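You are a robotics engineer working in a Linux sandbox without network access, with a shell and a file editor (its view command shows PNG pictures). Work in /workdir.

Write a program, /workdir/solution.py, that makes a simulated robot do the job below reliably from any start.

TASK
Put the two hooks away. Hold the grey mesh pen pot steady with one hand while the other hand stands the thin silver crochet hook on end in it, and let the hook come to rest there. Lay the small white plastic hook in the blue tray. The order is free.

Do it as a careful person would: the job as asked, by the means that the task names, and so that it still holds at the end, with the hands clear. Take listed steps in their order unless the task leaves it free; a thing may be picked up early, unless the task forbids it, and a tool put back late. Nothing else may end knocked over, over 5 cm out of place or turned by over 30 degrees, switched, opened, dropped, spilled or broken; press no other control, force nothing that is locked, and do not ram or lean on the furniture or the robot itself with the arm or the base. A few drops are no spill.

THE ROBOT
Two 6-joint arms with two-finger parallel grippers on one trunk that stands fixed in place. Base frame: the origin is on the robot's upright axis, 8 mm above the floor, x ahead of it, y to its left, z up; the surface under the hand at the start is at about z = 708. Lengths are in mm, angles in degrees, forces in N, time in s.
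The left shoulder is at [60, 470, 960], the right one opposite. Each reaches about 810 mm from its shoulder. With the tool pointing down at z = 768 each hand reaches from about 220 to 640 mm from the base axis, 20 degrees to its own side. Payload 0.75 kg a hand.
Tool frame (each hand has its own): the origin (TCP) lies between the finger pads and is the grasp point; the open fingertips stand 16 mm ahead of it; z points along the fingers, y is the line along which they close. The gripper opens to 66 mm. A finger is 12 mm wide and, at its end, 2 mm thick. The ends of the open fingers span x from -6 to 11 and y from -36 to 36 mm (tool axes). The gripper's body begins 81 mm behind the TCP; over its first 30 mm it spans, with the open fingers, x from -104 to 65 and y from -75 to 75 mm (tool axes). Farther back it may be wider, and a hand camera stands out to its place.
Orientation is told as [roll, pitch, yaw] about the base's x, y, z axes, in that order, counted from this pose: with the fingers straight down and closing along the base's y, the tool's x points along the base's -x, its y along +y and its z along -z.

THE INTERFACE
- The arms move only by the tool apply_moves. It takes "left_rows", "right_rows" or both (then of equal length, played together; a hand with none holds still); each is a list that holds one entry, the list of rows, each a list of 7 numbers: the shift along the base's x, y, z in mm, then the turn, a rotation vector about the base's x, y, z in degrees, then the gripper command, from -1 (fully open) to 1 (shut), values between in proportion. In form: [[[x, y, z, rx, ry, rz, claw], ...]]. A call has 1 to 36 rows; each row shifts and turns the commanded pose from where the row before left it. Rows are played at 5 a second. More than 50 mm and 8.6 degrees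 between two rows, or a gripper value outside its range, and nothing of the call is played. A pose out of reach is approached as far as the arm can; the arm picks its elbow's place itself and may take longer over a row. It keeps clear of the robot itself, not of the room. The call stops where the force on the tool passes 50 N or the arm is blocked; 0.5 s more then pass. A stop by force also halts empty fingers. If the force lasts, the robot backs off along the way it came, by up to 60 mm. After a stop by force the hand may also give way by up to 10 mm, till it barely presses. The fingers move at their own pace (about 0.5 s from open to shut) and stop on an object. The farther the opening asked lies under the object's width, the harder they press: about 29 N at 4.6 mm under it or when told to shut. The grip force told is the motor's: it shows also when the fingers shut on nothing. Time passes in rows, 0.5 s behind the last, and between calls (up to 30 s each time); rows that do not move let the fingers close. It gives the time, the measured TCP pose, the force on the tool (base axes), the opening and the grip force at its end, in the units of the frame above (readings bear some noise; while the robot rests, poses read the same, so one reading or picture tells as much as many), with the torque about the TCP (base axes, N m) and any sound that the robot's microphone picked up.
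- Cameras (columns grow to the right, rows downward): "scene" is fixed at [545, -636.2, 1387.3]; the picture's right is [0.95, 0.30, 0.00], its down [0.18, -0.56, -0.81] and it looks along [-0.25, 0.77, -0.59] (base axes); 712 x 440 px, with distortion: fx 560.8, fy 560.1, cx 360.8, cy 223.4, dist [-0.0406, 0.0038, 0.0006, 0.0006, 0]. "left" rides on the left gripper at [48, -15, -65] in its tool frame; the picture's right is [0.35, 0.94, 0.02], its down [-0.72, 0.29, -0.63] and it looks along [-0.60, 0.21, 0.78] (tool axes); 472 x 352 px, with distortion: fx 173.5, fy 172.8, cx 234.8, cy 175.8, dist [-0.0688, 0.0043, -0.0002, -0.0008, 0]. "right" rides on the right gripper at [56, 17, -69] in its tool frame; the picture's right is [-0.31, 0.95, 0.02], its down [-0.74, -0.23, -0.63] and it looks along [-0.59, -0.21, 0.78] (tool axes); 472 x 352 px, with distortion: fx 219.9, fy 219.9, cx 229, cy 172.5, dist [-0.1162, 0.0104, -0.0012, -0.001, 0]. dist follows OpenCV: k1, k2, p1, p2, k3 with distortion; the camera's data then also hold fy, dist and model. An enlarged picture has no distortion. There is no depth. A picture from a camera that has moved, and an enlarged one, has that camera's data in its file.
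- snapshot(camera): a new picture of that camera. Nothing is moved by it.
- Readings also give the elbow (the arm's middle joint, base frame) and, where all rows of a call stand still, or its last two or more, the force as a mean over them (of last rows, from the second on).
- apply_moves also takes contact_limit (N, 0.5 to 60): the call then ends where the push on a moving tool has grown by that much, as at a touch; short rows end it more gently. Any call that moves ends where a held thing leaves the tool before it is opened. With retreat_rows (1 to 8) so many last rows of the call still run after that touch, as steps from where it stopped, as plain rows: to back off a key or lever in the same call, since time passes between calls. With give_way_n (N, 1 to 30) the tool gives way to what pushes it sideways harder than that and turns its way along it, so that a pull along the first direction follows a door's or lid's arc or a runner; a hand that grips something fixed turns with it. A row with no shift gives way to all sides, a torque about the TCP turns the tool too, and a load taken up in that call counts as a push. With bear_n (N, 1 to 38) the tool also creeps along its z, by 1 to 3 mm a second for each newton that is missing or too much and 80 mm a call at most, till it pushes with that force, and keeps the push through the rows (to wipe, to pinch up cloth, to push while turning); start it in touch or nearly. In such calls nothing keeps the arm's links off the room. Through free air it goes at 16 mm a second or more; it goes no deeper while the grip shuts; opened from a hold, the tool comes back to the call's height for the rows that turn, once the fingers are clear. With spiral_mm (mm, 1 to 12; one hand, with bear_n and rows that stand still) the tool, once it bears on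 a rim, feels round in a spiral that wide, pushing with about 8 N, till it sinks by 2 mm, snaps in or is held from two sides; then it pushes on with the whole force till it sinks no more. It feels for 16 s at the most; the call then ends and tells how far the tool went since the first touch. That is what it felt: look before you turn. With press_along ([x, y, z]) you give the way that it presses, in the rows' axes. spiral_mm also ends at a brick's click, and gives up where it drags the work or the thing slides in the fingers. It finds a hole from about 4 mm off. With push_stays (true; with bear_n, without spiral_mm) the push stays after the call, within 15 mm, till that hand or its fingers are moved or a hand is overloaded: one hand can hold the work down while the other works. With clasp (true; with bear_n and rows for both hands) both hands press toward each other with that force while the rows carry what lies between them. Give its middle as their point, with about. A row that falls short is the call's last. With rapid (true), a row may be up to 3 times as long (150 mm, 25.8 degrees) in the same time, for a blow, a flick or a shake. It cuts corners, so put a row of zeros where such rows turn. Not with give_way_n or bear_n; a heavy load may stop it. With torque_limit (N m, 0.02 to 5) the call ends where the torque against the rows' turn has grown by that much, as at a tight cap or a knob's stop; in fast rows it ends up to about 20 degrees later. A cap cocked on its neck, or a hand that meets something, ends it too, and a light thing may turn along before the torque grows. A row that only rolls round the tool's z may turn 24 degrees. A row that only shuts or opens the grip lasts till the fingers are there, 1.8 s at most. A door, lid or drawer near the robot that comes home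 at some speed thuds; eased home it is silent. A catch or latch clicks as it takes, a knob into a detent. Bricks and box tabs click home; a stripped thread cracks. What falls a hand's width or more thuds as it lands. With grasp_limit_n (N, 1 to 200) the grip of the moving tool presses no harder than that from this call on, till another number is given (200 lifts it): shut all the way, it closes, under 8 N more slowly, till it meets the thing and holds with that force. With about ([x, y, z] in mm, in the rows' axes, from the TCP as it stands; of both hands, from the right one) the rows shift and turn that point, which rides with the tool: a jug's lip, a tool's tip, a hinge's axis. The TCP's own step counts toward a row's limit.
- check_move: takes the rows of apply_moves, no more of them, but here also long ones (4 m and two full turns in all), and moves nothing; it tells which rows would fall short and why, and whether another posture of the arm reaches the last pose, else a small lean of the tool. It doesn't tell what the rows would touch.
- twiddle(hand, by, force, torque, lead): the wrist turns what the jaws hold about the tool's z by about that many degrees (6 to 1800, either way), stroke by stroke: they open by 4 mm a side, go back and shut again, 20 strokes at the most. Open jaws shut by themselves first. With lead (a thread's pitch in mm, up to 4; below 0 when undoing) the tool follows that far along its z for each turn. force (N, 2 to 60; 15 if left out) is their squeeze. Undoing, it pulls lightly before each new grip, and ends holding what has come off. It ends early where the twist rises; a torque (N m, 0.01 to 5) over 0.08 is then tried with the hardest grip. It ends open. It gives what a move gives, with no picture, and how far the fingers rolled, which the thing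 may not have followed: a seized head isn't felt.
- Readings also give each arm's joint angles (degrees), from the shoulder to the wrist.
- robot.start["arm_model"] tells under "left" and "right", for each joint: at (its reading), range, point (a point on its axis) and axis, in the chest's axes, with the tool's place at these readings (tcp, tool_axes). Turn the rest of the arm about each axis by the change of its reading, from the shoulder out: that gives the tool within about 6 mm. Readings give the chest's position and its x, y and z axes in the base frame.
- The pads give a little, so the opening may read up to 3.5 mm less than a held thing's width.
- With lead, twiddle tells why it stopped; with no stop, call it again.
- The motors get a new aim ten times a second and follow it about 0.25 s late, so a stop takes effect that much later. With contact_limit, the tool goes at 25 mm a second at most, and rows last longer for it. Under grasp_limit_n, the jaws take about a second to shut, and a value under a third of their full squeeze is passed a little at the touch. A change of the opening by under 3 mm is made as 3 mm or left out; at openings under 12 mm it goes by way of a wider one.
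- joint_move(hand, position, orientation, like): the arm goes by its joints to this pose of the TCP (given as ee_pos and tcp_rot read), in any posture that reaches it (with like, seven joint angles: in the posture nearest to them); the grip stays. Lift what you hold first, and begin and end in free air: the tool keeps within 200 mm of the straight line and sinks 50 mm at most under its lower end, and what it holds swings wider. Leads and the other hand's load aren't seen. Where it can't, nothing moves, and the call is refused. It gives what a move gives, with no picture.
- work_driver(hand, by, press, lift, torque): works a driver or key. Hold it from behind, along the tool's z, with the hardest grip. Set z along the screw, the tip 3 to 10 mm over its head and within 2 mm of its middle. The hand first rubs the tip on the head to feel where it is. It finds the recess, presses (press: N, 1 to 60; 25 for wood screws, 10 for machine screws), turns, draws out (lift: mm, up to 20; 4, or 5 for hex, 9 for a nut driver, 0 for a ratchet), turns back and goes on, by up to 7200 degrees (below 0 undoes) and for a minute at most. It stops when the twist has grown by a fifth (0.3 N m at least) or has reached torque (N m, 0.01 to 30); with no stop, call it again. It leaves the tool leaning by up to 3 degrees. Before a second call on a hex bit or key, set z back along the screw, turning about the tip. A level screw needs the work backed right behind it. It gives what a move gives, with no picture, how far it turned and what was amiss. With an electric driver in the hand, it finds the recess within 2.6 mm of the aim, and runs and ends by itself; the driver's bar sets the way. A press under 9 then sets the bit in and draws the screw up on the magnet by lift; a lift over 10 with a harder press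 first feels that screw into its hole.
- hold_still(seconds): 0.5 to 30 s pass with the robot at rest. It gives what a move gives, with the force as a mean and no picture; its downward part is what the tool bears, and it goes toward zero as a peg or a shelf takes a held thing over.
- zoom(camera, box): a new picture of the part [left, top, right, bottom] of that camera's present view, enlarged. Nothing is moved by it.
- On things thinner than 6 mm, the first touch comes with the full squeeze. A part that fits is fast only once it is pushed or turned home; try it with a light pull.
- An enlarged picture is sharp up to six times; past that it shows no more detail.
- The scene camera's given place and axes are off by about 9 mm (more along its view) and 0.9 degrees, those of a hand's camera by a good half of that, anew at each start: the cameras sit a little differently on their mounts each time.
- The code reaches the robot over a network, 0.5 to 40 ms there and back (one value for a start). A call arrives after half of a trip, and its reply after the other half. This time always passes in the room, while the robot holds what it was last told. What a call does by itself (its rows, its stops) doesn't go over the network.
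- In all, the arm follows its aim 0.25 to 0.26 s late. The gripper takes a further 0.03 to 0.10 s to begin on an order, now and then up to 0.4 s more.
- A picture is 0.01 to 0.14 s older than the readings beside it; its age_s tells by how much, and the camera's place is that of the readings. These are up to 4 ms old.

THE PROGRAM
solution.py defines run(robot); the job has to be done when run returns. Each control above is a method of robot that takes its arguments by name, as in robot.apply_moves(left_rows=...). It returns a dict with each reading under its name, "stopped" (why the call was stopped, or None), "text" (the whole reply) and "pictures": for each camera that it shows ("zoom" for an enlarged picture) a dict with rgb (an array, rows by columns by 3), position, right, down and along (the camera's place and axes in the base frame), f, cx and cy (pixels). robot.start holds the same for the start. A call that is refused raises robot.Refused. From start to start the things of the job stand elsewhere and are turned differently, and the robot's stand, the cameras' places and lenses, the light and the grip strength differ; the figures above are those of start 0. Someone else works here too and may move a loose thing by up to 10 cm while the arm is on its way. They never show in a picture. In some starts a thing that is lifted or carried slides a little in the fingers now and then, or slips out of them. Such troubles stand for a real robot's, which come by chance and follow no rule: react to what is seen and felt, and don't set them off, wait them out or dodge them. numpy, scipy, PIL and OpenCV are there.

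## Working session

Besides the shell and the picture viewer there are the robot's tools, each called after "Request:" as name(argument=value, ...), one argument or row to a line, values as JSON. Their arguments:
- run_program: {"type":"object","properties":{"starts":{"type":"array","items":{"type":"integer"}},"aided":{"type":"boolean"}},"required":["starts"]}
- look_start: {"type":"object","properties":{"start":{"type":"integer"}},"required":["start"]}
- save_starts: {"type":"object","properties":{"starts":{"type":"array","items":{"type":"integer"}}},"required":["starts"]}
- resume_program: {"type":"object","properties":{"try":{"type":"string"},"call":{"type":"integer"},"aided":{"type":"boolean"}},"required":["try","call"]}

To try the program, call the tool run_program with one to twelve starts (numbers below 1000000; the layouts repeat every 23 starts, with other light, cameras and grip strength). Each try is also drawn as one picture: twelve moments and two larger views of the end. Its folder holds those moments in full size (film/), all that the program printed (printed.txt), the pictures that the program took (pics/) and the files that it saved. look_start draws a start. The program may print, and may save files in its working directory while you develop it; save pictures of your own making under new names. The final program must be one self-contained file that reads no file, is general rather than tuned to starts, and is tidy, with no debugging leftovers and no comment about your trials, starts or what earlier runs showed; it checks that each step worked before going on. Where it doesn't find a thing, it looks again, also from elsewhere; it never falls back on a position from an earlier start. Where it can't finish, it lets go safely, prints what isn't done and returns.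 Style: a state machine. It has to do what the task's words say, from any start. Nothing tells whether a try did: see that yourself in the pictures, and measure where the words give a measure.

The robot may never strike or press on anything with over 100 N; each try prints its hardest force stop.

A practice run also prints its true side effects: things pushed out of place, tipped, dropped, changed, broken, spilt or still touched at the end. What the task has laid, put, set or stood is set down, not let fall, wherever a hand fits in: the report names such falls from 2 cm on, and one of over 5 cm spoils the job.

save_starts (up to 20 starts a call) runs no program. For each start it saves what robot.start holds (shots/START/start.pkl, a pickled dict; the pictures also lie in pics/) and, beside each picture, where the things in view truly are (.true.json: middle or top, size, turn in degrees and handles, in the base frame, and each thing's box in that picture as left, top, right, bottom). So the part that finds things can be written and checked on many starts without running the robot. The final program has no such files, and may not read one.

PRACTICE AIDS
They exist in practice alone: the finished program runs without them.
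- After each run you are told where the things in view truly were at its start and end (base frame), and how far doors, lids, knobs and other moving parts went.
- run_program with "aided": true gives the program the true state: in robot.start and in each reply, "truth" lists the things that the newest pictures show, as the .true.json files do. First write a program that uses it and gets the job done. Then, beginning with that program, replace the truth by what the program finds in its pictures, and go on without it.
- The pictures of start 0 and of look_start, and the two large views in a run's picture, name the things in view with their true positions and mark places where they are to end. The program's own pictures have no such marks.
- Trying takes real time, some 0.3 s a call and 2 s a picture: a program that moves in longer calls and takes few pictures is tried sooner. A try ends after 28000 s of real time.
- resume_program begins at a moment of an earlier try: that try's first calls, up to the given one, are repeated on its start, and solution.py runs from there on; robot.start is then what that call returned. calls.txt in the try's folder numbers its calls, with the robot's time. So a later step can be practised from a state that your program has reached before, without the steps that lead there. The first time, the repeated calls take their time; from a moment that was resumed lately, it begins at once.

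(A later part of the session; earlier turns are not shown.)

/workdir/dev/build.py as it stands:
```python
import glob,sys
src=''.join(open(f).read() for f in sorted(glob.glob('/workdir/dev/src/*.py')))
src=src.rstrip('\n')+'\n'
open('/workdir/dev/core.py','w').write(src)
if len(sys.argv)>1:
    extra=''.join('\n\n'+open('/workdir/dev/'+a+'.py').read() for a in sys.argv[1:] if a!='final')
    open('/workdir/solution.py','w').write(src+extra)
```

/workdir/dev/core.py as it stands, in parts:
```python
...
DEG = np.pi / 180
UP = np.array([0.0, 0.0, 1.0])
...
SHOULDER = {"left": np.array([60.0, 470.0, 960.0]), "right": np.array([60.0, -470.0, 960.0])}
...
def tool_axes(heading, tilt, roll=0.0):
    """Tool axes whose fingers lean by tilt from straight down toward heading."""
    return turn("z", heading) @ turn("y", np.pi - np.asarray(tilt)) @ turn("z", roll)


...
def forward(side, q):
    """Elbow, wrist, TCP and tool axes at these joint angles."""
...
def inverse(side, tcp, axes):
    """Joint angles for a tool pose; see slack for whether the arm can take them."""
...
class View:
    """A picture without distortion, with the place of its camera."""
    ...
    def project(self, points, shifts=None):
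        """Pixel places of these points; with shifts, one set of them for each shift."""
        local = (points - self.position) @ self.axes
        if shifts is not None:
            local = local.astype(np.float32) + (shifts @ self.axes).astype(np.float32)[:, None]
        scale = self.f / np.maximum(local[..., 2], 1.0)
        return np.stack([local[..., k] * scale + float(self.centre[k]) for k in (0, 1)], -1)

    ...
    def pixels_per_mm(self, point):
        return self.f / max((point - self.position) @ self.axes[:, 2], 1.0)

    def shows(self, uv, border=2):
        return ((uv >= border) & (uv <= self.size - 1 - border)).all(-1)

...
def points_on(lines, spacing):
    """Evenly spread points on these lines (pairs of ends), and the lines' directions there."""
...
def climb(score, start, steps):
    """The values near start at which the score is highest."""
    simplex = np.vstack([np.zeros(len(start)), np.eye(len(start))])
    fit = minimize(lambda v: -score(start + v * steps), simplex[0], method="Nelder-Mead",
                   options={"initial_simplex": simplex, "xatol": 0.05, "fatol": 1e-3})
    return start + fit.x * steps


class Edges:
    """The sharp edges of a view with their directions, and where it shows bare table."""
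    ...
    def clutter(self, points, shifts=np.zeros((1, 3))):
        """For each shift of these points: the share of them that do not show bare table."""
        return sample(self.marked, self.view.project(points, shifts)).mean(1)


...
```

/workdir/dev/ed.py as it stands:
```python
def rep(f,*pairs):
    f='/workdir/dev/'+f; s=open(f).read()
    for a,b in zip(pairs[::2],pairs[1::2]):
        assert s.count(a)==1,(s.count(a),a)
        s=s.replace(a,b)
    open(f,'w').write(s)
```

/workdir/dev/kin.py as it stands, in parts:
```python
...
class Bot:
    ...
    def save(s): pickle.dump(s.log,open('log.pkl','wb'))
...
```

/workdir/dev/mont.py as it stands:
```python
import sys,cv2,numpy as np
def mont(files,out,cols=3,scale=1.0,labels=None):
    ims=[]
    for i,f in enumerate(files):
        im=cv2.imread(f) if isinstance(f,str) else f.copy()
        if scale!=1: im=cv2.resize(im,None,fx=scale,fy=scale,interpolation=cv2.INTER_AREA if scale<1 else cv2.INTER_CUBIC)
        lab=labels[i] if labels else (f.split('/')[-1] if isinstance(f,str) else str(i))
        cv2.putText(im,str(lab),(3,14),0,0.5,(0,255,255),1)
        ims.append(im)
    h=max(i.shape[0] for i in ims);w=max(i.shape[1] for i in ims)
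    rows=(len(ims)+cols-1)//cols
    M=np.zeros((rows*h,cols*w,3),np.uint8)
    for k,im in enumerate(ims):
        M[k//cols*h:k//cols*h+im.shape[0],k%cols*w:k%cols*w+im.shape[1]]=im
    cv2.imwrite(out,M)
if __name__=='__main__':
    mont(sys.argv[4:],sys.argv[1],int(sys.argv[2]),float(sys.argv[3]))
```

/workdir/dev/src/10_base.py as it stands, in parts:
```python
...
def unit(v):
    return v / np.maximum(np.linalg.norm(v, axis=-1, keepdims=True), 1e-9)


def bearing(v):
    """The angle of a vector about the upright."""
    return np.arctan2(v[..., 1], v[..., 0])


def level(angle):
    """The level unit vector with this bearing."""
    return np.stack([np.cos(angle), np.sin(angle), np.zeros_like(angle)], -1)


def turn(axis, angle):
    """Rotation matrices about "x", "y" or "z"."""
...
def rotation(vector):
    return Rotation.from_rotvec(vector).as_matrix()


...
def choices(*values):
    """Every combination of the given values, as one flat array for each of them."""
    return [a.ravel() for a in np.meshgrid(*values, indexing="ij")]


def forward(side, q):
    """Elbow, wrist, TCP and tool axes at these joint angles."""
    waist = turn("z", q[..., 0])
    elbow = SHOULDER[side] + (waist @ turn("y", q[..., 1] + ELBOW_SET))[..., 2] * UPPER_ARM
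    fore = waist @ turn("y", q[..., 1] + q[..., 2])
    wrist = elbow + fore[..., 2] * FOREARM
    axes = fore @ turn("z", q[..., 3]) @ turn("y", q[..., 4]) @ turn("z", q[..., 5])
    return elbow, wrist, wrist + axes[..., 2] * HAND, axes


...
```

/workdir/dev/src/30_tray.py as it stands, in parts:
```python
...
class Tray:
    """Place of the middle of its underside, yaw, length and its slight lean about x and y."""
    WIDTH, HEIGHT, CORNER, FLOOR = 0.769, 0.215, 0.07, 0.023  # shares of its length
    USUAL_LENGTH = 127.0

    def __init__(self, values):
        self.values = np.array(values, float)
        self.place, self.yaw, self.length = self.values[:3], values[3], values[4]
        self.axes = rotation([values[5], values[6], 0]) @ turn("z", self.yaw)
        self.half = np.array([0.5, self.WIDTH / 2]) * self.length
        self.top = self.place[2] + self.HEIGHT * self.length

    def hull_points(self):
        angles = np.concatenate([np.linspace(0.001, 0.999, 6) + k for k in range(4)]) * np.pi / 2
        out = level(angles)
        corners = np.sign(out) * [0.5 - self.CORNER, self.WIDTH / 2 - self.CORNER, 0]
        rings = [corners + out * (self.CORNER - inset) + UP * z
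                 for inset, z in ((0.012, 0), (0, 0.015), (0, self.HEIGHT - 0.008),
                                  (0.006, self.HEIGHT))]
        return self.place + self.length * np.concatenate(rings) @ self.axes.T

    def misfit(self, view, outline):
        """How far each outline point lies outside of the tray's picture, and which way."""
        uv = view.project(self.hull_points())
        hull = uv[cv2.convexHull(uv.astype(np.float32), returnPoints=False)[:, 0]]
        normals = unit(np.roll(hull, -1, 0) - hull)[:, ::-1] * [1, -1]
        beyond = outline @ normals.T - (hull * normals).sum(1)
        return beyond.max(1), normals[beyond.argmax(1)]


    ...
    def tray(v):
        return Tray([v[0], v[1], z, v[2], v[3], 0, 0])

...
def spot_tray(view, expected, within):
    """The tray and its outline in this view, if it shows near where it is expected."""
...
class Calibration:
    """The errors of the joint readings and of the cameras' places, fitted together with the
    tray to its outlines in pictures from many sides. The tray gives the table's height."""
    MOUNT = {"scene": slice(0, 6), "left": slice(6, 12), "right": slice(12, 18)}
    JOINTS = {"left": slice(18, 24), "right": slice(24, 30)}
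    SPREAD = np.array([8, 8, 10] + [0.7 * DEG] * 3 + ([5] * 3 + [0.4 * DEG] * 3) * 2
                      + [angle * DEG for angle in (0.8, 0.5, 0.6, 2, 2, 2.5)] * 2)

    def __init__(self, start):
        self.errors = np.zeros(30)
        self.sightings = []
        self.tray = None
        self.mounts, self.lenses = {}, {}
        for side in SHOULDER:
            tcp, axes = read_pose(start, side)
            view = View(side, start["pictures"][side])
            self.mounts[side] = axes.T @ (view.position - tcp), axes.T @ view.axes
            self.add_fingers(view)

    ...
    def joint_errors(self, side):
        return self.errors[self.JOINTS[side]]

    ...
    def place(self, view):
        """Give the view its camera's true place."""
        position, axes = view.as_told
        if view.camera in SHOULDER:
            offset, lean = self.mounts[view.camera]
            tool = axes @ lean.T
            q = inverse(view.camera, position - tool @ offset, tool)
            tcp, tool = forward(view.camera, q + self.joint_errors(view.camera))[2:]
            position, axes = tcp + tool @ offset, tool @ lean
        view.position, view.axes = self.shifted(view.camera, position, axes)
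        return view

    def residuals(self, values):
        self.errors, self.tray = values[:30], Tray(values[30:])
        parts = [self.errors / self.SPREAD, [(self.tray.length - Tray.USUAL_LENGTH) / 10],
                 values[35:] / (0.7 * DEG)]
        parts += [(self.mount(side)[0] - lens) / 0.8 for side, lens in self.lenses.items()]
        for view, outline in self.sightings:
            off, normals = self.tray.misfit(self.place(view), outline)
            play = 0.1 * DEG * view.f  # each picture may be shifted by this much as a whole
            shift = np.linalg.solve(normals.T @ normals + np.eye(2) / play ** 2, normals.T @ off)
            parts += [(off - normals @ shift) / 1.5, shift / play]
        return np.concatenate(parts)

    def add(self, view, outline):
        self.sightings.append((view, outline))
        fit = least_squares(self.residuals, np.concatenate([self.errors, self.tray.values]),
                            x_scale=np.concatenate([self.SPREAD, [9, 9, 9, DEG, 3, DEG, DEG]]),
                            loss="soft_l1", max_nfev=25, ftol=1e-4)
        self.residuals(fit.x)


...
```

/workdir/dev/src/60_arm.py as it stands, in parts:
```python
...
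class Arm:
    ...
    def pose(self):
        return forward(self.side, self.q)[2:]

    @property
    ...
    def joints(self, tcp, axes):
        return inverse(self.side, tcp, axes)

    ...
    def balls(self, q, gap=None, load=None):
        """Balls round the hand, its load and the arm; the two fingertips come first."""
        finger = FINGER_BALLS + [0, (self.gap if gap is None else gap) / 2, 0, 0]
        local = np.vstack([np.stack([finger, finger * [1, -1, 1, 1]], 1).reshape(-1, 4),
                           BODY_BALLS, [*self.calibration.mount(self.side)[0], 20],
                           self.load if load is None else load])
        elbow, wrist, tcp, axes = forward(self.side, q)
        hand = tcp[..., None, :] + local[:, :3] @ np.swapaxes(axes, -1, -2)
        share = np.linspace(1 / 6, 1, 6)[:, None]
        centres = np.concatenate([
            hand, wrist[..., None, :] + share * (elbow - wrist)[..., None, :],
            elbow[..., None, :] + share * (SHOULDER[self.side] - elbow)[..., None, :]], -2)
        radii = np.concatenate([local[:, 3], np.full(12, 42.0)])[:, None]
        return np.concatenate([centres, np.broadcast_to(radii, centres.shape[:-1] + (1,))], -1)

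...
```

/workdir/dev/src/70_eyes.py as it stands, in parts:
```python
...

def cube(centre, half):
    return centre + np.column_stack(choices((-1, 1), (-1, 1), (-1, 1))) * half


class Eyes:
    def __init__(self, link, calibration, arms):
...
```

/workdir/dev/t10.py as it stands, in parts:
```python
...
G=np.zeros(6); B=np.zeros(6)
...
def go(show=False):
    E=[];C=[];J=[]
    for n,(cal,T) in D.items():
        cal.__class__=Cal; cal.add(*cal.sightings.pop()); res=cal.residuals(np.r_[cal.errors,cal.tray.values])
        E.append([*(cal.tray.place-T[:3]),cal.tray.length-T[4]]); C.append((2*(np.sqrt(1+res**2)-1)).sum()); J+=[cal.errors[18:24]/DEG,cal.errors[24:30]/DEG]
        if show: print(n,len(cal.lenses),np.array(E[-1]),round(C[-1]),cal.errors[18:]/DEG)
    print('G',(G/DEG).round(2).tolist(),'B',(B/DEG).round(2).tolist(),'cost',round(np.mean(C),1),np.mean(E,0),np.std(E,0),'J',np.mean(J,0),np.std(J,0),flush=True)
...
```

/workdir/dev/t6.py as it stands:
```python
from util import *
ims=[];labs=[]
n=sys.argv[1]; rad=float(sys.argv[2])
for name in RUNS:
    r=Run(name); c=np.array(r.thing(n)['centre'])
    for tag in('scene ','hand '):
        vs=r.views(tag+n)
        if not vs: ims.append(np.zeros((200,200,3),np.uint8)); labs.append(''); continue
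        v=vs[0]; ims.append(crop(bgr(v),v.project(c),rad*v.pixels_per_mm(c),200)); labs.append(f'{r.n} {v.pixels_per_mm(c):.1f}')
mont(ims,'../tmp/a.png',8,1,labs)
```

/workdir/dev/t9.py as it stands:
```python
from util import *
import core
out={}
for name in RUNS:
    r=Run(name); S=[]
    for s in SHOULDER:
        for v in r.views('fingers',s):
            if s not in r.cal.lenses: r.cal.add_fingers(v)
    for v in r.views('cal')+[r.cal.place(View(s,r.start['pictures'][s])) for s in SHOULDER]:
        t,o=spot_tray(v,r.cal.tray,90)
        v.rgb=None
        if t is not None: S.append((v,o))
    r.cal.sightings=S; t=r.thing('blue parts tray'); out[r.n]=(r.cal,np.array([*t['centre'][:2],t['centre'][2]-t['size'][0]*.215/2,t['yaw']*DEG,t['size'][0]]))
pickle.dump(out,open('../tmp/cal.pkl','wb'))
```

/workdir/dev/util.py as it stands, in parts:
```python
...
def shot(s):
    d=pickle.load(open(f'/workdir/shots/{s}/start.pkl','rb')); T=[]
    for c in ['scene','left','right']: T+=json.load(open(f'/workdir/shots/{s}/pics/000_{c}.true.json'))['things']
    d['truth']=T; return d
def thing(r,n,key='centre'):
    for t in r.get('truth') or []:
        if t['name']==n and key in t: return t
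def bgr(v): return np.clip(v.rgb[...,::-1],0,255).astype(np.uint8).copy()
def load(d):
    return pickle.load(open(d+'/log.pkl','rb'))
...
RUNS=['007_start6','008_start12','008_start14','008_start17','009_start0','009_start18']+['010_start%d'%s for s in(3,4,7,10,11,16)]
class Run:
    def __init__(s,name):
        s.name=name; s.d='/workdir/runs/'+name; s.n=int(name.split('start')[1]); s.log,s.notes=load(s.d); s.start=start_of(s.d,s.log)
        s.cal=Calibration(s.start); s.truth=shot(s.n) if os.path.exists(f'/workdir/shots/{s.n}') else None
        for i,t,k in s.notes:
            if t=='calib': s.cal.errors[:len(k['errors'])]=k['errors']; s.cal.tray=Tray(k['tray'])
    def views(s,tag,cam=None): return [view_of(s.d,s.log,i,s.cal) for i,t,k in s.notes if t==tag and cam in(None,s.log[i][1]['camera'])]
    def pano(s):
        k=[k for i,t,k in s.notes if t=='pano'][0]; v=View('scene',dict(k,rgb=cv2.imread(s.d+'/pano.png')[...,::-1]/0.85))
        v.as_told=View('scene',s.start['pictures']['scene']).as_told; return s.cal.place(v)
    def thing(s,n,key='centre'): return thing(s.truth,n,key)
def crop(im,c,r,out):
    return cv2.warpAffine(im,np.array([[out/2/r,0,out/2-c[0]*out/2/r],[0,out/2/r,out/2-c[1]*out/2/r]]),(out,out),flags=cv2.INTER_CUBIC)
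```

```bash
cd /workdir/dev && python3 - <<'E'
from ed import rep
rep('util.py',"s.truth=shot(s.n) if os.path.exists(f'/workdir/shots/{s.n}') else None","s.truth={'truth':[t for e in s.log for t in e[2].get('truth') or []]+shot(s.n%23)['truth']}")
E
python3 t9.py; time python3 t10.py
```

```text
6 1 [ 0.9  1.8  2.5 -0.4] 85 [-1.2  0.2  0.2  3.7 -1.2  1.5 -0.4 -0.4  0.1  0.6 -0.   0.5]
12 2 [ 8.2 -4.   4.6 -1.3] 92 [-1.3  0.2 -0.8  1.9 -1.9 -2.6 -0.8 -0.6 -0.1  0.8  0.7 -2. ]
14 2 [-2.4  3.5  3.  -1.1] 72 [ 0.7 -0.4  0.4 -0.6  1.   1.8  2.4  0.2 -0.5 -4.8 -1.2 -1.6]
17 2 [ 7.8 -4.7  7.9 -2.1] 139 [ 0.6 -0.3 -0.3 -3.6 -2.3 -0.3  0.7 -0.2  0.  -2.3 -2.5  0.6]
0 2 [ 0.8 -2.3  0.4 -0.6] 73 [-0.7  0.2  0.1  1.  -1.6  3.5  0.6  0.4 -0.  -2.2 -0.6  2. ]
18 2 [ 2.1 -2.1  5.5 -0.9] 296 [-0.2  0.  -0.7 -0.4 -0.2 -5.  -0.7 -0.4  0.3  0.8  0.2  0.7]
3 2 [-1.2  2.  -2.7 -0.9] 177 [-0.3  0.5  0.1  1.6  0.2 -0.2 -0.6  0.2  0.1  2.9 -0.7 -0.1]
4 2 [ 8.1 -3.8  4.3 -1.3] 85 [ 1.3 -0.5  0.1 -4.6 -2.4  0.1 -0.4 -0.2  0.1  0.4 -1.6  2.9]
7 2 [ 4.7 -1.9 -0.7 -0.9] 85 [-0.4  0.1 -0.   0.7 -1.7  1.2  0.1  0.3 -0.2 -0.9 -1.1  3. ]
10 2 [ 5.4 -5.1  2.6 -1.1] 87 [-0.1 -0.4  0.1 -1.6 -2.6 -3.5 -0.6 -0.1 -0.  -0.7  0.7 -4.4]
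11 2 [ 7.4  1.9  1.1 -1.1] 117 [-0.3 -0.1  0.5  1.5 -2.3  0.   0.2 -0.  -0.2 -0.3 -1.4 -2.8]
16 2 [-0.6  0.4  0.1 -0.5] 65 [-0.   0.1  0.   0.   0.1 -1.9 -0.5  0.2  0.2  1.7 -0.6  4.2]
G [0.0, 0.0, 0.0, 0.0, 0.0, 0.0] B [0.0, 0.0, 0.0, 0.0, 0.0, 0.0] cost 114.4 [ 3.4 -1.2  2.4 -1. ] [3.8 2.9 2.8 0.4] J [-0.1 -0.  -0.  -0.2 -1.  -0.1] [0.8 0.3 0.3 2.1 1.1 2.4]
G [0.0, 0.15, 0.0, 0.0, 0.0, 0.0] B [0.0, 0.0, 0.0, 0.0, 0.0, 0.0] cost 151.5 [-1.6 -2.2  2.6 -1.3] [4.8 2.9 3.2 0.8] J [-0.2 -1.3  0.8 -0.2 -1.1 -0.1] [1.  0.6 0.4 2.1 1.1 2.6]
G [0.0, 0.0, 0.3, 0.0, 0.0, 0.0] B [0.0, 0.0, 0.0, 0.0, 0.0, 0.0] cost 120.7 [ 3.8 -1.   1.2 -0.9] [3.6 3.2 2.9 0.5] J [-0.1  0.  -1.  -0.2 -1.  -0.1] [0.8 0.3 0.4 2.1 1.1 2.4]
G [0.0, 0.0, 0.0, 1.0, 0.0, 0.0] B [0.0, 0.0, 0.0, 0.0, 0.0, 0.0] cost 130.6 [ 2.3 -0.7 -0.9 -0.8] [4.3 2.9 3.6 0.4] J [-0.1  0.1 -0.1 -0.2 -0.9 -0.1] [0.8 0.3 0.4 2.  1.1 2.5]
G [0.0, 0.0, 0.0, 0.0, 1.0, 0.0] B [0.0, 0.0, 0.0, 0.0, 0.0, 0.0] cost 125.3 [ 4.5 -1.   0.5 -0.9] [3.7 3.3 3.6 0.7] J [-0.1  0.1 -0.1 -0.2 -1.  -0.1] [0.8 0.3 0.4 2.2 1.  2.5]
G [0.0, 0.0, 0.0, 0.0, 0.0, 0.0] B [0.0, 0.0, 0.0, 0.3, 0.0, 0.0] cost 132.3 [ 2.5 -0.7 -0.4 -0.8] [4.6 2.9 3.  0.4] J [-0.1  0.1 -0.  -0.2 -0.9 -0.1] [0.8 0.3 0.3 2.1 1.1 2.4]
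G [0.0, 0.0, 0.0, 0.0, 0.0, 0.0] B [0.0, 0.0, 0.0, 0.0, 0.3, 0.0] cost 130.3 [ 4.  -1.   0.4 -0.9] [4.1 3.3 3.8 0.7] J [-0.1  0.1 -0.2 -0.1 -1.  -0.1] [0.9 0.3 0.4 2.1 1.  2.5]
real	0m56.403s
user	1m48.055s
sys	0m0.133s
```

```bash
cd /workdir/dev && cat > t11.py <<'E'
from t10 import *
import t10
for k,v in((1,-.05),(3,-.5),(4,-1)):
    G[:]=0; G[k]=v*DEG; go()
G[:]=0
m=Tray.misfit
for b in(-.25,.25):
    Tray.misfit=lambda s,v,o:(lambda a:(a[0]+b,a[1]))(m(s,v,o)); print('bias',b,end=' '); go()
Tray.misfit=m
for a,v in(('HEIGHT',.208),('HEIGHT',.222),('WIDTH',.765),('WIDTH',.773),('CORNER',.06)):
    old=getattr(Tray,a); setattr(Tray,a,v); print(a,v,end=' '); go(); setattr(Tray,a,old)
E
OMP_NUM_THREADS=1 python3 t11.py | sed 's/0\.0, //g'
```

```text
G [-0.05, 0.0] B [0.0] cost 119.6 [ 5.1 -0.8  2.5 -0.9] [3.6 2.9 3.  0.4] J [-0.   0.4 -0.3 -0.2 -0.9 -0.1] [0.8 0.3 0.3 2.1 1.1 2.4]
G [-0.5, 0.0] B [0.0] cost 115.1 [ 3.9 -1.5  4.  -1.1] [3.7 2.9 2.7 0.5] J [-0.1 -0.1  0.  -0.2 -1.  -0.1] [0.8 0.3 0.3 2.2 1.1 2.4]
G [-1.0, 0.0] B [0.0] cost 124.7 [ 2.5 -1.5  4.2 -1.2] [5.1 2.7 2.5 0.5] J [-0.1 -0.2  0.1 -0.2 -0.9 -0.1] [0.8 0.3 0.3 2.1 1.1 2.4]
bias -0.25 G [0.0] B [0.0] cost 124.5 [ 3.4 -1.1  2.6 -1.4] [3.8 2.8 3.  0.4] J [-0.1 -0.1 -0.  -0.2 -0.9 -0.1] [0.8 0.3 0.3 2.1 1.1 2.4]
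bias 0.25 G [0.0] B [0.0] cost 107.3 [ 3.4 -1.2  2.2 -0.6] [3.8 2.9 2.7 0.4] J [-0.1 -0.  -0.  -0.2 -1.  -0.1] [0.8 0.3 0.3 2.1 1.1 2.4]
HEIGHT 0.208 G [0.0] B [0.0] cost 92.1 [ 3.8 -1.1  2.2 -0.5] [3.8 2.9 2.6 0.4] J [-0.1 -0.1 -0.  -0.2 -1.  -0.1] [0.8 0.3 0.3 2.1 1.1 2.4]
HEIGHT 0.222 G [0.0] B [0.0] cost 152.2 [ 3.  -1.3  2.6 -1.5] [3.7 2.8 3.3 0.5] J [-0.1 -0.  -0.  -0.2 -0.9 -0.1] [0.8 0.3 0.3 2.1 1.1 2.4]
WIDTH 0.765 G [0.0] B [0.0] cost 118.7 [ 3.4 -1.1  2.6 -0.8] [3.7 2.9 2.8 0.4] J [-0.1 -0.1 -0.  -0.2 -1.  -0.1] [0.8 0.3 0.3 2.1 1.1 2.4]
WIDTH 0.773 G [0.0] B [0.0] cost 122.7 [ 3.5 -1.2  2.2 -1.3] [3.9 2.9 3.  0.5] J [-0.1 -0.  -0.  -0.2 -1.  -0.1] [0.8 0.3 0.3 2.1 1.1 2.4]
CORNER 0.06 G [0.0] B [0.0] cost 92.3 [ 3.6 -1.2  2.1 -1.2] [3.8 2.8 2.7 0.4] J [-0.1 -0.  -0.  -0.2 -1.  -0.1] [0.8 0.3 0.3 2.1 1.1 2.4]
```

```bash
cd /workdir/dev && cat > t11.py <<'E'
from t10 import *
import t10
for h,c in((.208,.06),(.208,.052),(.204,.056),(.211,.056)):
    Tray.HEIGHT,Tray.CORNER=h,c; print(h,c,end=' '); go()
Tray.HEIGHT,Tray.CORNER=.208,.056
Calibration.SPREAD[[22,28]]=1*DEG; go(True)
E
OMP_NUM_THREADS=1 python3 t11.py | sed 's/0\.0, //g'
```

```text
0.208 0.06 G [0.0] B [0.0] cost 82.5 [ 4.  -1.1  1.9 -0.7] [3.9 2.9 2.5 0.4] J [-0.1 -0.  -0.  -0.2 -1.  -0.1] [0.8 0.3 0.3 2.1 1.1 2.4]
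0.208 0.052 G [0.0] B [0.0] cost 96.7 [ 4.1 -1.1  1.6 -0.8] [3.9 2.8 2.4 0.4] J [-0.1  0.  -0.  -0.2 -1.  -0.1] [0.8 0.3 0.3 2.1 1.1 2.4]
0.204 0.056 G [0.0] B [0.0] cost 92.5 [ 4.3 -1.1  1.6 -0.5] [3.9 2.9 2.4 0.4] J [-0.1 -0.  -0.  -0.2 -1.  -0.1] [0.8 0.3 0.3 2.1 1.1 2.4]
0.211 0.056 G [0.0] B [0.0] cost 87.0 [ 3.9 -1.2  1.8 -1. ] [3.9 2.8 2.5 0.4] J [-0.1  0.  -0.  -0.2 -1.  -0.1] [0.8 0.3 0.3 2.1 1.1 2.4]
6 1 [ 2.   1.6  2.2 -0. ] 65 [-1.2  0.3  0.   3.8 -1.1  1.5 -0.5 -0.4  0.2  0.8 -0.1  0.3]
12 2 [ 8.1 -4.   3.9 -1.2] 56 [-1.3  0.1 -0.7  1.9 -2.  -2.7 -0.8 -0.5 -0.2  0.8  0.7 -1.9]
14 2 [-2.7  3.4  2.6 -1. ] 54 [ 0.7 -0.3  0.3 -0.6  1.1  1.8  2.5  0.3 -0.6 -4.8 -1.1 -1.5]
17 2 [ 9.2 -4.4  6.4 -1.6] 106 [ 0.7 -0.3 -0.3 -3.5 -2.3 -0.2  0.6 -0.2  0.1 -2.3 -2.6  0.5]
0 2 [ 0.8 -2.5 -1.3 -0.5] 50 [-0.7  0.4  0.   1.1 -1.7  3.4  0.7  0.4  0.1 -2.3 -0.6  1.8]
18 2 [ 2.7 -1.9  4.  -0.5] 272 [-0.2  0.1 -0.6 -0.4 -0.3 -5.  -0.7 -0.3  0.3  0.8  0.2  0.5]
3 2 [ 0.1  2.5 -2.4 -0.6] 157 [-0.2  0.4  0.1  1.6  0.2 -0.1 -0.6  0.2  0.1  2.9 -0.7 -0.2]
4 2 [ 8.7 -3.6  3.2 -1.1] 68 [ 1.4 -0.4  0.1 -4.6 -2.4  0.1 -0.5 -0.2  0.1  0.4 -1.6  2.8]
7 2 [ 5.7 -2.  -0.6 -0.7] 49 [-0.4  0.2 -0.1  0.7 -1.7  1.2  0.1  0.4 -0.3 -0.9 -1.1  2.9]
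10 2 [ 5.5 -5.1  2.6 -1.1] 49 [-0.1 -0.3 -0.  -1.6 -2.5 -3.4 -0.6 -0.1 -0.  -0.7  0.7 -4.5]
11 2 [ 8.1  1.8  1.8 -1. ] 101 [-0.3 -0.2  0.4  1.5 -2.3  0.1  0.2  0.  -0.3 -0.3 -1.3 -2.9]
16 2 [-0.1  0.5 -0.7 -0.3] 40 [-0.   0.1  0.2  0.1 -0.1 -1.8 -0.5  0.2  0.3  1.7 -0.6  4.1]
G [0.0] B [0.0] cost 89.0 [ 4.  -1.1  1.8 -0.8] [3.9 2.8 2.5 0.4] J [-0.1  0.  -0.  -0.2 -1.  -0.1] [0.8 0.3 0.3 2.1 1.1 2.4]
```

```bash
cd /workdir/dev && cat > t11.py <<'E'
from util import *
D=pickle.load(open('../tmp/cal.pkl','rb'))
Tray.HEIGHT,Tray.CORNER=.208,.061
def run(mode):
  class Cal(Calibration):
    def place(self,view):
        Calibration.place(self,view)
        if view.camera in SHOULDER:
            b=self.base[:3] if view.camera=='left' else self.base[3:]
            view.position=view.position+(b if mode=='base' else view.axes@self.mounts[view.camera][1].T@b if mode=='tool' else 0)
        return view
    def res(self,v):
        self.base=v[37:]; return np.r_[self.residuals(v[:37]),self.base/10,(self.tray.place-self.T[:3])/.5]
  C=[]
  for n,(cal,T) in D.items():
    cal.__class__=Cal; cal.T=T
    fit=least_squares(cal.res,np.r_[cal.errors,cal.tray.values,np.zeros(6)],x_scale=np.r_[cal.SPREAD,9,9,9,DEG,3,DEG,DEG,[9]*6],loss='soft_l1',max_nfev=25,ftol=1e-4); cal.res(fit.x); C.append(2*fit.cost)
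    if mode=='base':
        sh=[]
        for s in SHOULDER:
            p=np.array([400,0,800.])+SHOULDER[s]*[0,.35,0]; q=inverse(s,p,tool_axes(0.,0.)); sh+=[*(forward(s,q+cal.joint_errors(s))[2]-p)]
        print(n,round(2*fit.cost),round(cal.tray.length-T[4],1),cal.base,np.array(sh),cal.errors[18:]/DEG)
  print(mode,np.round(C),np.mean(C))
for m in('none','base','tool'): run(m)
E
OMP_NUM_THREADS=1 python3 t11.py
```

```text
none [ 58. 100.  63. 166.  49. 281. 159. 105.  56.  78. 119.  36.] 105.70123919934629
6 50 -0.7 [-4.3 -6.3 -4.6  3.4 -1.5 -1.7] [ 6.2  2.5 -1.9 -2.   0.3  0.8] [-0.5  0.3  0.   3.8 -1.   1.8  0.  -0.2  0.3  0.5  0.1  0.6]
12 52 -1.0 [-10.5   0.3  -3.9   1.8  -0.3  -2.9] [ 8.  -7.5  2.3 -1.2  1.4  3.9] [-0.7  0.1 -0.6  1.9 -2.  -2.7 -0.  -0.4 -0.2  0.8  0.7 -1.9]
14 46 -0.9 [ 4.9 -0.3 -1.  -4.   0.9 -4.3] [-3.6  3.9  0.1  4.5  6.4  1.6] [ 0.3 -0.2  0.3 -0.6  1.   1.8  1.9  0.2 -0.6 -4.8 -1.1 -1.6]
17 95 -1.2 [ -7.9   7.3  -5.5 -11.4   3.8  -5.7] [  3.5 -13.2   4.4   8.4   4.8   1.5] [ 0.3 -0.3 -0.3 -3.5 -2.4 -0.4  0.5 -0.2  0.1 -2.3 -2.7  0.7]
0 42 -0.6 [-2.5  0.5  0.5 -1.2  4.2  0.5] [ 2.7 -3.5 -3.2  1.8 -1.5 -3.2] [-0.5  0.4  0.1  1.1 -1.7  3.5  0.5  0.3  0.1 -2.3 -0.6  1.6]
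18 266 -0.2 [-2.   2.7 -3.3  1.8 -1.9 -2.6] [ 1.2 -5.7  2.4 -1.2 -0.2  0.2] [-0.3 -0.  -0.6 -0.4 -0.3 -5.4 -0.2 -0.1  0.1  0.9  0.1  0.8]
3 149 -0.5 [ 0.8 -1.5  2.1 -2.6 -0.9  2.4] [-0.7  2.6 -3.3  0.5  2.1 -1.5] [-0.4  0.4  0.1  1.6  0.2 -0.  -0.9  0.2  0.1  2.9 -0.7 -0.2]
4 57 -0.8 [-7.7  5.8 -2.9 -7.1  1.1 -2.1] [ 4.8 -9.3  4.   5.2  3.6  0.7] [ 1.1 -0.5  0.1 -4.6 -2.4 -0.1 -0.2 -0.1 -0.   0.4 -1.7  3. ]
7 40 -0.5 [-6.2  1.6  1.3 -4.6  0.9 -0.1] [ 4.  -4.4 -1.   3.9  2.3 -1.7] [-0.3  0.2 -0.1  0.7 -1.7  1.2  0.2  0.3 -0.2 -0.9 -1.1  2.9]
10 43 -1.0 [-9.3  0.8 -2.6 -0.1  1.8 -2.8] [ 7.  -6.6  2.9 -0.  -3.4  0.9] [ 0.5 -0.3  0.  -1.6 -2.6 -3.3 -0.  -0.1  0.  -0.7  0.7 -4.5]
11 95 -0.8 [-7.8 -1.8 -1.7 -8.9 -1.  -1.1] [ 5.  -2.6 -0.3  4.7  3.9  0.7] [-0.3 -0.2  0.5  1.5 -2.3  0.1  0.1  0.  -0.2 -0.3 -1.4 -2.9]
16 34 -0.2 [ 0.  -0.5  1.1 -1.2 -0.1 -1.2] [-0.9  1.  -1.6  0.5 -0.2 -1.5] [-0.   0.1  0.2  0.1 -0.1 -1.8 -0.6  0.1  0.3  1.7 -0.6  4.1]
base [ 50.  52.  46.  95.  42. 266. 149.  57.  40.  43.  95.  34.] 80.74146939316785
tool [ 56.  94.  57. 159.  45. 281. 154. 101.  49.  76. 110.  33.] 101.33514002153974
```

```bash
cd /workdir/dev && python3 - <<'E'
from ed import rep
rep('src/30_tray.py',"0.769, 0.215, 0.07, 0.023","0.769, 0.208, 0.061, 0.023",
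"""    SPREAD = np.array([8, 8, 10] + [0.7 * DEG] * 3 + ([5] * 3 + [0.4 * DEG] * 3) * 2
                      + [angle * DEG for angle in (0.8, 0.5, 0.6, 2, 2, 2.5)] * 2)
""","""    SHIFT = {"left": slice(30, 33), "right": slice(33, 36)}
    SPREAD = np.array([8, 8, 10] + [0.7 * DEG] * 3 + ([5] * 3 + [0.4 * DEG] * 3) * 2
                      + [angle * DEG for angle in (0.8, 0.5, 0.6, 2.5, 2, 2.5)] * 2 + [3] * 6)
""","np.zeros(30)","np.zeros(36)",
"""        self.mounts, self.lenses = {}, {}
""","""        self.mounts, self.lenses, self.first_q = {}, {}, {}
        self.shifts = {side: np.zeros(3) for side in SHOULDER}  # of each arm as a whole
""",
"""            view = View(side, start["pictures"][side])
""","""            self.first_q[side] = inverse(side, tcp, axes)
            view = View(side, start["pictures"][side])
""",
"position, axes = tcp + tool @ offset, tool @ lean","position, axes = tcp + self.shifts[view.camera] + tool @ offset, tool @ lean",
"""        self.errors, self.tray = values[:30], Tray(values[30:])
""","""        self.errors, self.tray = values[:36], Tray(values[36:])
        for side, q in self.first_q.items():
            told, true = forward(side, np.stack([q, q + self.joint_errors(side)]))[2]
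            self.shifts[side] = told - true + self.errors[self.SHIFT[side]]
""","values[35:]","values[-2:]")
rep('src/60_arm.py',"""        return forward(self.side, self.q)[2:]
""","""        tcp, axes = forward(self.side, self.q)[2:]
        return tcp + self.calibration.shifts[self.side], axes
""","return inverse(self.side, tcp, axes)","return inverse(self.side, tcp - self.calibration.shifts[self.side], axes)",
"""        centres = np.concatenate([
""","""        centres = self.calibration.shifts[self.side] + np.concatenate([
""")
rep('util.py',"""            if t=='calib': s.cal.errors[:len(k['errors'])]=k['errors']; s.cal.tray=Tray(k['tray'])
""","""            if t=='calib':
                if len(k['errors'])==36: s.cal.residuals(np.r_[k['errors'],k['tray']])
                elif os.path.exists(s.d+'/cal.npy'): s.cal.residuals(np.load(s.d+'/cal.npy'))
                else:
                    c=s.cal; c.errors[:30]=k['errors']; c.tray=Tray(k['tray'])
                    for v in s.views('cal')+[c.place(View(x,s.start['pictures'][x])) for x in SHOULDER]:
                        t,o=spot_tray(v,c.tray,90)
                        if t is not None: c.sightings.append((v,o))
                    c.add(*c.sightings.pop()); np.save(s.d+'/cal.npy',np.r_[c.errors,c.tray.values])
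""")
E
python3 build.py; export OMP_NUM_THREADS=1; python3 - <<'E'
from util import *
for n in RUNS:
    r=Run(n); t=r.thing('blue parts tray'); print(r.n,r.cal.tray.place+UP*t['size'][0]*.104-t['centre'],round(r.cal.tray.length-t['size'][0],1),end='; ')
E
python3 t6.py 'pen pot' 80
```

```text
6 [-1.6 -1.9  2.9] -0.9; 12 [ 0.7 -1.7 -0.7] -1.1; 14 [ 1.6 -3.8  2.4] -0.8; 17 [2.6 0.7 2.5] -1.0; 0 [-2.9  0.9  1.8] -0.4; 18 [-0.7  1.5  1.4] -0.4; 3 [-1.2 -1.4 -0.2] -0.5; 4 [ 1.9 -0.3 -0.5] -0.6; 7 [ 0.7  2.4 -0.2] -0.5; 10 [2.1 4.2 0.8] -1.0; 11 [3.9 0.3 1.5] -0.8; 16 [-0.1 -0.2  1.7] -0.2; 
```

View /workdir/tmp/a.png

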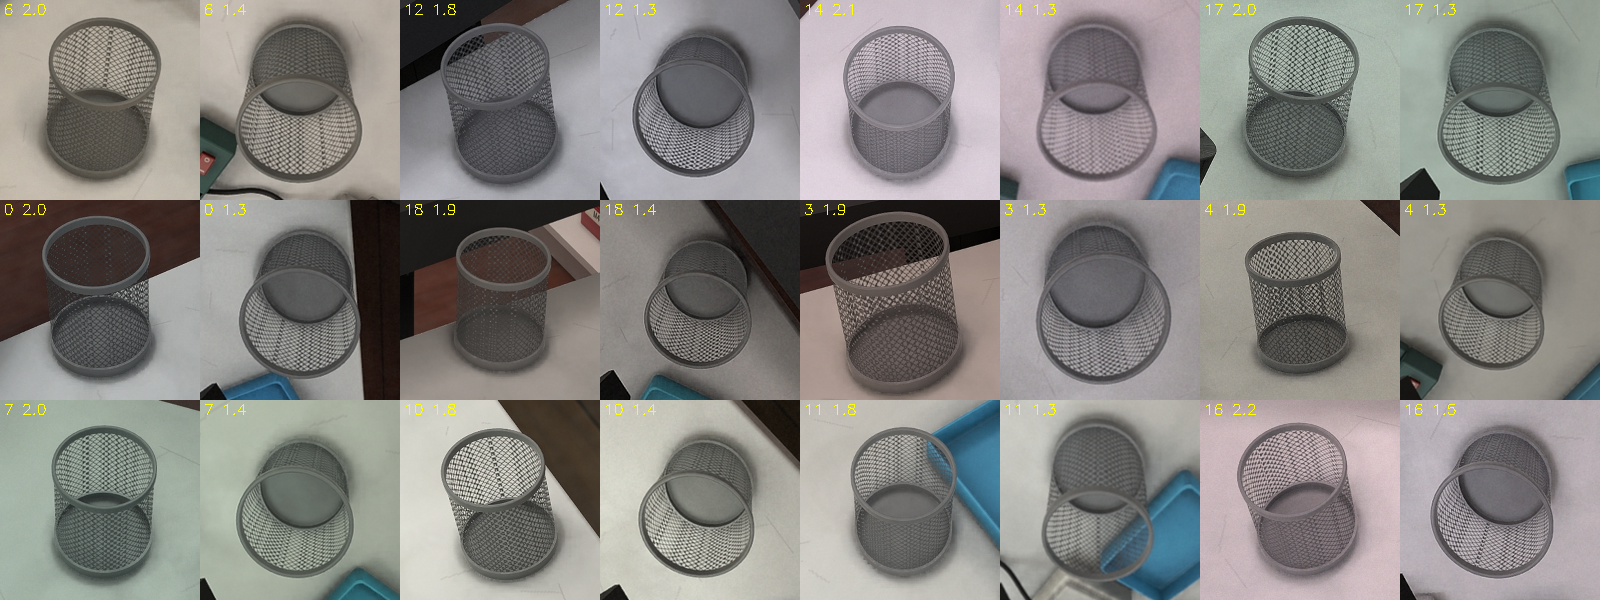

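```bash
cd /workdir/dev && cat > src/40_things.py <<'E'
# --------------------------------------------------------------------------------------
# The pot and the hooks, found by the edges of their known shapes
# --------------------------------------------------------------------------------------

class Thing:
    """A thing of known shape, which is given about its own middle in shares of its size."""
    STANCES = [np.eye(3)]  # the ways it can lie, the usual one first
    YAWS = [0.0]
    CLUTTER_COST = 0.0

    def __init__(self, centre, axes, size):
        self.centre, self.axes, self.size = centre, axes, size
        self.score = 0.0

    @classmethod
    def resting(cls, place, axes, size):
        return cls(place - UP * size * (cls.CORNERS @ axes[2]).min(), axes, size)

    def placed(self, local):
        return self.centre + self.size * np.asarray(local) @ self.axes.T

    @property
    def corners(self):
        return self.placed(self.CORNERS)

    @property
    def bottom(self):
        return self.corners[:, 2].min()

    def local_outline(self, view):
        return self.outline_from((view.position - self.centre) @ self.axes / self.size)

    def match(self, edges, tolerance, outline=None, shifts=np.zeros((1, 3))):
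        points, directions = outline or self.local_outline(edges.view)
        return edges.match(self.placed(points), directions @ self.axes.T, tolerance, shifts)

    def halo(self, view, margin=9.0):
        """Points that the view shows just outside of the thing."""
        across = np.linalg.svd((view.position - self.centre)[None])[2][1:]
        out = level(np.linspace(0, 2 * np.pi, 13))[:, :2] @ across
        ring = self.corners[(out @ self.corners.T).argmax(1)] + margin * out
        return points_on(zip(ring, ring[1:]), 16.0)[0]

    def rate(self, edges, tolerance, shifts=np.zeros((1, 3))):
        """How well the picture shows this shape, and that it stands by itself."""
        return (self.match(edges, tolerance, shifts=shifts)
                - self.CLUTTER_COST * edges.clutter(self.halo(edges.view), shifts))

    def moved(self, change):
        """The thing shifted (3 values), turned (3) and grown (1)."""
        return type(self)(self.centre + change[:3], rotation(change[3:6]) @ self.axes,
                          self.size * (1 + change[6]))

    def fitted(self, pictures, table=None, grow=True):
        """The thing moved onto its edges in these pictures. With the table's height it stays
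        on the table; without, it may also rise and lean."""
        ways = np.diag([2, 2, 2, 3 * DEG, 3 * DEG, 3 * DEG, 0.03])
        free = table is None
        ways[6, 2] = 0 if free else 0.03 * (self.centre[2] - self.bottom)
        ways = ways[[True, True, free, free, free, len(self.YAWS) > 1, grow]]
        thing = self.moved(np.eye(7)[2] * (0 if free else table - self.bottom))
        for tolerance in (1.6, 0.8):
            outlines = [thing.local_outline(edges.view) for edges in pictures]

            def score(values):
                moved = thing.moved(values @ ways)
                return sum(moved.match(edges, tolerance, outline)[0]
                           for edges, outline in zip(pictures, outlines))
            thing = thing.moved(climb(score, np.zeros(len(ways)), tolerance / 2) @ ways)
        thing.score = min(thing.rate(edges, 0.8)[0] for edges in pictures)
        return thing

    @classmethod
    def search(cls, edges, places, sizes, stances=1, grow=True):
        """The likeliest finds at these places on the table, the best first."""
        view = edges.view
        places = places[view.shows(view.project(places))]
        tiles = np.unique(places[:, :2] // 100, axis=0, return_inverse=True)[1]
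        finds = []
        for tile in np.unique(tiles):
            here = places[tiles == tile]
            shifts = here - here.mean(0)
            for stance, yaw, size in itertools.product(cls.STANCES[:stances], cls.YAWS, sizes):
                thing = cls.resting(here.mean(0), turn("z", yaw) @ stance, size)
                scores = thing.rate(edges, 2.0, shifts)
                thing.centre, thing.score = thing.centre + shifts[scores.argmax()], scores.max()
                finds.append(thing)
        likely = []
        for thing in sorted(finds, key=lambda find: -find.score):
            if sum(np.linalg.norm(thing.centre - other.centre) < 25 for other in likely) < 4 + stances:
                likely.append(thing)
            if len(likely) > 16 + 2 * stances:
                break
        return sorted((thing.fitted([edges], places[0, 2], grow) for thing in likely),
                      key=lambda find: -find.score)


class Pot(Thing):
    """Its size is its height. The hooks come in the same size."""
    NAME = "pen pot"
    RADIUS, RIM, FOOT = 0.405, 0.022, 0.40  # outer radius, half thickness of the rim, base radius
    AROUND = level(np.arange(0, 360, 10) * DEG)
    CORNERS = np.vstack([AROUND * RADIUS - UP / 2, AROUND * RADIUS + UP / 2])

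    def outline_from(self, eye):
        tangent = np.cross(UP, self.AROUND)
        rim = self.AROUND * (self.RADIUS - self.RIM) + UP * (0.5 - self.DROP)
        aside = unit(np.cross(tangent, eye - rim)) * [self.RIM, self.RIM, self.DROP]
        front = self.AROUND @ eye > self.RADIUS
        half = np.arccos(min(self.RADIUS / np.hypot(*eye[:2]), 1))
        flanks = level(bearing(eye) + np.array([-half, half])) * self.WALL
        wall = points_on(zip(flanks - 0.4 * UP, flanks + 0.4 * UP), 0.1)
        return (np.vstack([rim + aside, rim - aside, self.AROUND[front] * self.FOOT - UP / 2, wall[0]]),
                np.vstack([tangent, tangent, tangent[front], wall[1]]))
    DROP, WALL = 0.028, 0.39

    @property
    def mouth(self):
        return self.placed(UP / 2)


class CrochetHook(Thing):
    """A rod along x with a flat thumb rest; the head is at the end of greater x."""
    NAME = "crochet hook"
    HALF, RADIUS = 0.64, 0.024
    REST_FROM, REST_TO, REST_HALF_WIDTH = -0.25, 0.04, 0.048
    CORNERS = cube(0, np.array([HALF, RADIUS, RADIUS]))
    YAWS = np.arange(0, 360, 5) * DEG
    CLUTTER_COST = 0.5

    def outline_from(self, eye):
        along, wide = np.eye(3)[0], np.eye(3)[1] * self.REST_HALF_WIDTH
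        aside = unit(np.cross(along, eye)) * self.RADIUS
        rest = np.outer([self.REST_FROM, self.REST_TO], along)
        top = rest + UP * self.RADIUS * np.sign(eye[2])
        lines = [(end - wide, end + wide) for end in top] * 2
        for side in (-1, 1):
            lines += [top + side * wide, (side * aside - along * self.HALF, side * aside + rest[0]),
                      (side * aside + along * self.HALF, side * aside + rest[1])]
            lines += [(side * along * self.HALF - aside, side * along * self.HALF + aside)] * 3
        return points_on(lines, 0.06)


class WhiteHook(Thing):
    """A bracket: a base plate along x with a tall plate at one end and a short one at the other."""
    NAME = "white hook"
    HALF = np.array([0.23, 0.08, 0.153])
    PLATE, SHORT = 0.04, 0.2
    YAWS = np.arange(0, 360, 12) * DEG
    CLUTTER_COST = 0.3
    CORNERS = cube(0, HALF)

    def outline_from(self, eye):
        (x, y, z), t = self.HALF, self.PLATE
        profile = np.array([(-x, y, -z), (x, y, -z), (x, y, self.SHORT - z), (x - t, y, self.SHORT - z),
                            (x - t, y, t - z), (t - x, y, t - z), (t - x, y, z), (-x, y, z)])
        back = profile * [1, -1, 1]
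        points, directions = points_on([*zip(profile, np.roll(profile, 1, 0)), *zip(profile, back),
                                        *zip(back, np.roll(back, 1, 0))], 0.06)
        toward = unit(eye - points) + 1e-9
        seen = np.ones(len(points), bool)
        for low, high in ((0, 4), (0, 6), (1, 3)):
            reach = (np.stack([back[low], profile[high]])[:, None] - points) / toward
            seen &= reach.max(0).min(1) - np.maximum(reach.min(0).max(1), 0) < 1e-3
        return points[seen], directions[seen]


E
python3 - <<'E'
from ed import rep
rep('src/70_eyes.py',"""def cube(centre, half):
    return centre + np.column_stack(choices((-1, 1), (-1, 1), (-1, 1))) * half


""","")
rep('src/10_base.py',"""def forward(side""","""def cube(centre, half):
    return centre + np.column_stack(choices((-1, 1), (-1, 1), (-1, 1))) * half


def forward(side""")
E
python3 build.py; cat >> util.py <<'E'
KINDS={'pen pot':Pot,'crochet hook':CrochetHook,'white printed hook':WhiteHook}
def true_thing(r,n):
    t=r.thing(n); H=r.thing('pen pot')['size'][2]
    return KINDS[n].resting(np.array([*t['centre'][:2],t['foot_top_z'][0]]),turn('z',(t['yaw']+120*(n=='crochet hook'))*DEG),H)
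def draw(v,ths,rad,out=260):
    c=v.project(ths[0].centre); R=rad*v.pixels_per_mm(ths[0].centre); im=crop(bgr(v),c,R,out)
    for th,col in zip(ths,[(0,0,255),(0,255,0),(255,0,0)]):
        for p in (v.project(th.placed(th.local_outline(v)[0]))-c)*out/2/R+out/2: cv2.circle(im,tuple(np.round(p*8).astype(int)),8,col,-1,cv2.LINE_AA,3)
    return im
E
cat > t12.py <<'E'
from util import *
n=sys.argv[1]; K=KINDS[n]; D=[]
for name in RUNS:
    r=Run(name); t=true_thing(r,n)
    for v in r.views('scene '+n)+r.views('hand '+n):
        e=Edges(v); x,y=choices(np.arange(-12,13,3.),np.arange(-12,13,3.))
        f=K.search(e,np.column_stack([x+t.centre[0],y+t.centre[1],x*0+r.cal.tray.place[2]]),[t.size])[0]
        if f.score>.2: D.append([r.n,e,f,t])
par={Pot:dict(RADIUS=.003,RIM=.003,FOOT=.005,DROP=.003,WALL=.005),CrochetHook:dict(RADIUS=.003,REST_FROM=.01,REST_TO=.01,REST_HALF_WIDTH=.003),WhiteHook:dict(PLATE=.004,SHORT=.01)}[K]
for it in range(3):
    def sc(v):
        for k,x in zip(par,v): setattr(K,k,x)
        if K is WhiteHook: K.HALF[1:]=v[-2:]
        return np.mean([d[2].match(d[1],.5)[0] for d in D])*10
    v0=[getattr(K,k) for k in par]; st=list(par.values())
    if K is WhiteHook: v0+=list(K.HALF[1:]); st+=[.003,.003]
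    v=climb(sc,np.array(v0),np.array(st)); print(list(par),v.round(4).tolist(),sc(v))
    for d in D: d[2]=d[2].fitted([d[1]],d[2].bottom)
E=np.array([[*(d[2].centre-d[3].centre)[:2],(np.degrees(bearing(d[2].axes[:,0])-bearing(d[3].axes[:,0]))+180)%360-180 if K is not Pot else 0,d[2].size/d[3].size*100,d[2].score*100] for d in D])
print(len(D),'med',np.median(E,0),'min',E.min(0),'max',E.max(0))
mont([draw(d[1].view,[d[2]],{Pot:80,CrochetHook:75,WhiteHook:36}[K]) for d in D[:12]],'../tmp/%s.png'%K.__name__,6,1,[f'{d[0]} {d[2].score:.2f}' for d in D])
E
export OMP_NUM_THREADS=1; (python3 t12.py 'pen pot' & python3 t12.py 'crochet hook' > ../tmp/o1; python3 t12.py 'white printed hook'; wait; cat ../tmp/o1); python3 mont.py ../tmp/a.png 1 1 ../tmp/{Pot,CrochetHook,WhiteHook}.png
```

```text
['RADIUS', 'RIM', 'FOOT', 'DROP', 'WALL'] [0.4028, 0.018, 0.3992, 0.0316, 0.3863] 6.405857
['RADIUS', 'RIM', 'FOOT', 'DROP', 'WALL'] [0.4029, 0.0172, 0.3972, 0.033, 0.3856] 6.4578557
['RADIUS', 'RIM', 'FOOT', 'DROP', 'WALL'] [0.4019, 0.0163, 0.3957, 0.0343, 0.3857] 6.4717703
24 med [  0.1  -1.9   0.  102.5  71.8] min [ -4.5  -6.1   0.  100.7  60.4] max [  9.7   6.2   0.  104.9  85. ]
['PLATE', 'SHORT'] [0.039, 0.1889, 0.0797, 0.1498] 7.2568793
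['PLATE', 'SHORT'] [0.0386, 0.1854, 0.0796, 0.1506] 7.3715973
['PLATE', 'SHORT'] [0.0382, 0.1824, 0.0796, 0.151] 7.4025183
24 med [ 0.9  0.6 -0.  98.5 77.1] min [-2.9 -5.7 -2.2 97.  37.9] max [  4.3   4.3   1.4 100.4  90.2]
['RADIUS', 'REST_FROM', 'REST_TO', 'REST_HALF_WIDTH'] [0.0244, -0.2419, 0.0396, 0.0451] 6.750515
['RADIUS', 'REST_FROM', 'REST_TO', 'REST_HALF_WIDTH'] [0.0244, -0.237, 0.0394, 0.045] 6.9579215
['RADIUS', 'REST_FROM', 'REST_TO', 'REST_HALF_WIDTH'] [0.0244, -0.2346, 0.0412, 0.045] 6.93584
23 med [ 0.9  0.1 -0.7 97.5 74.7] min [-4.2 -5.8 -3.3 93.2 58.4] max [  4.1   4.3   2.7 100.4  85.6]
```

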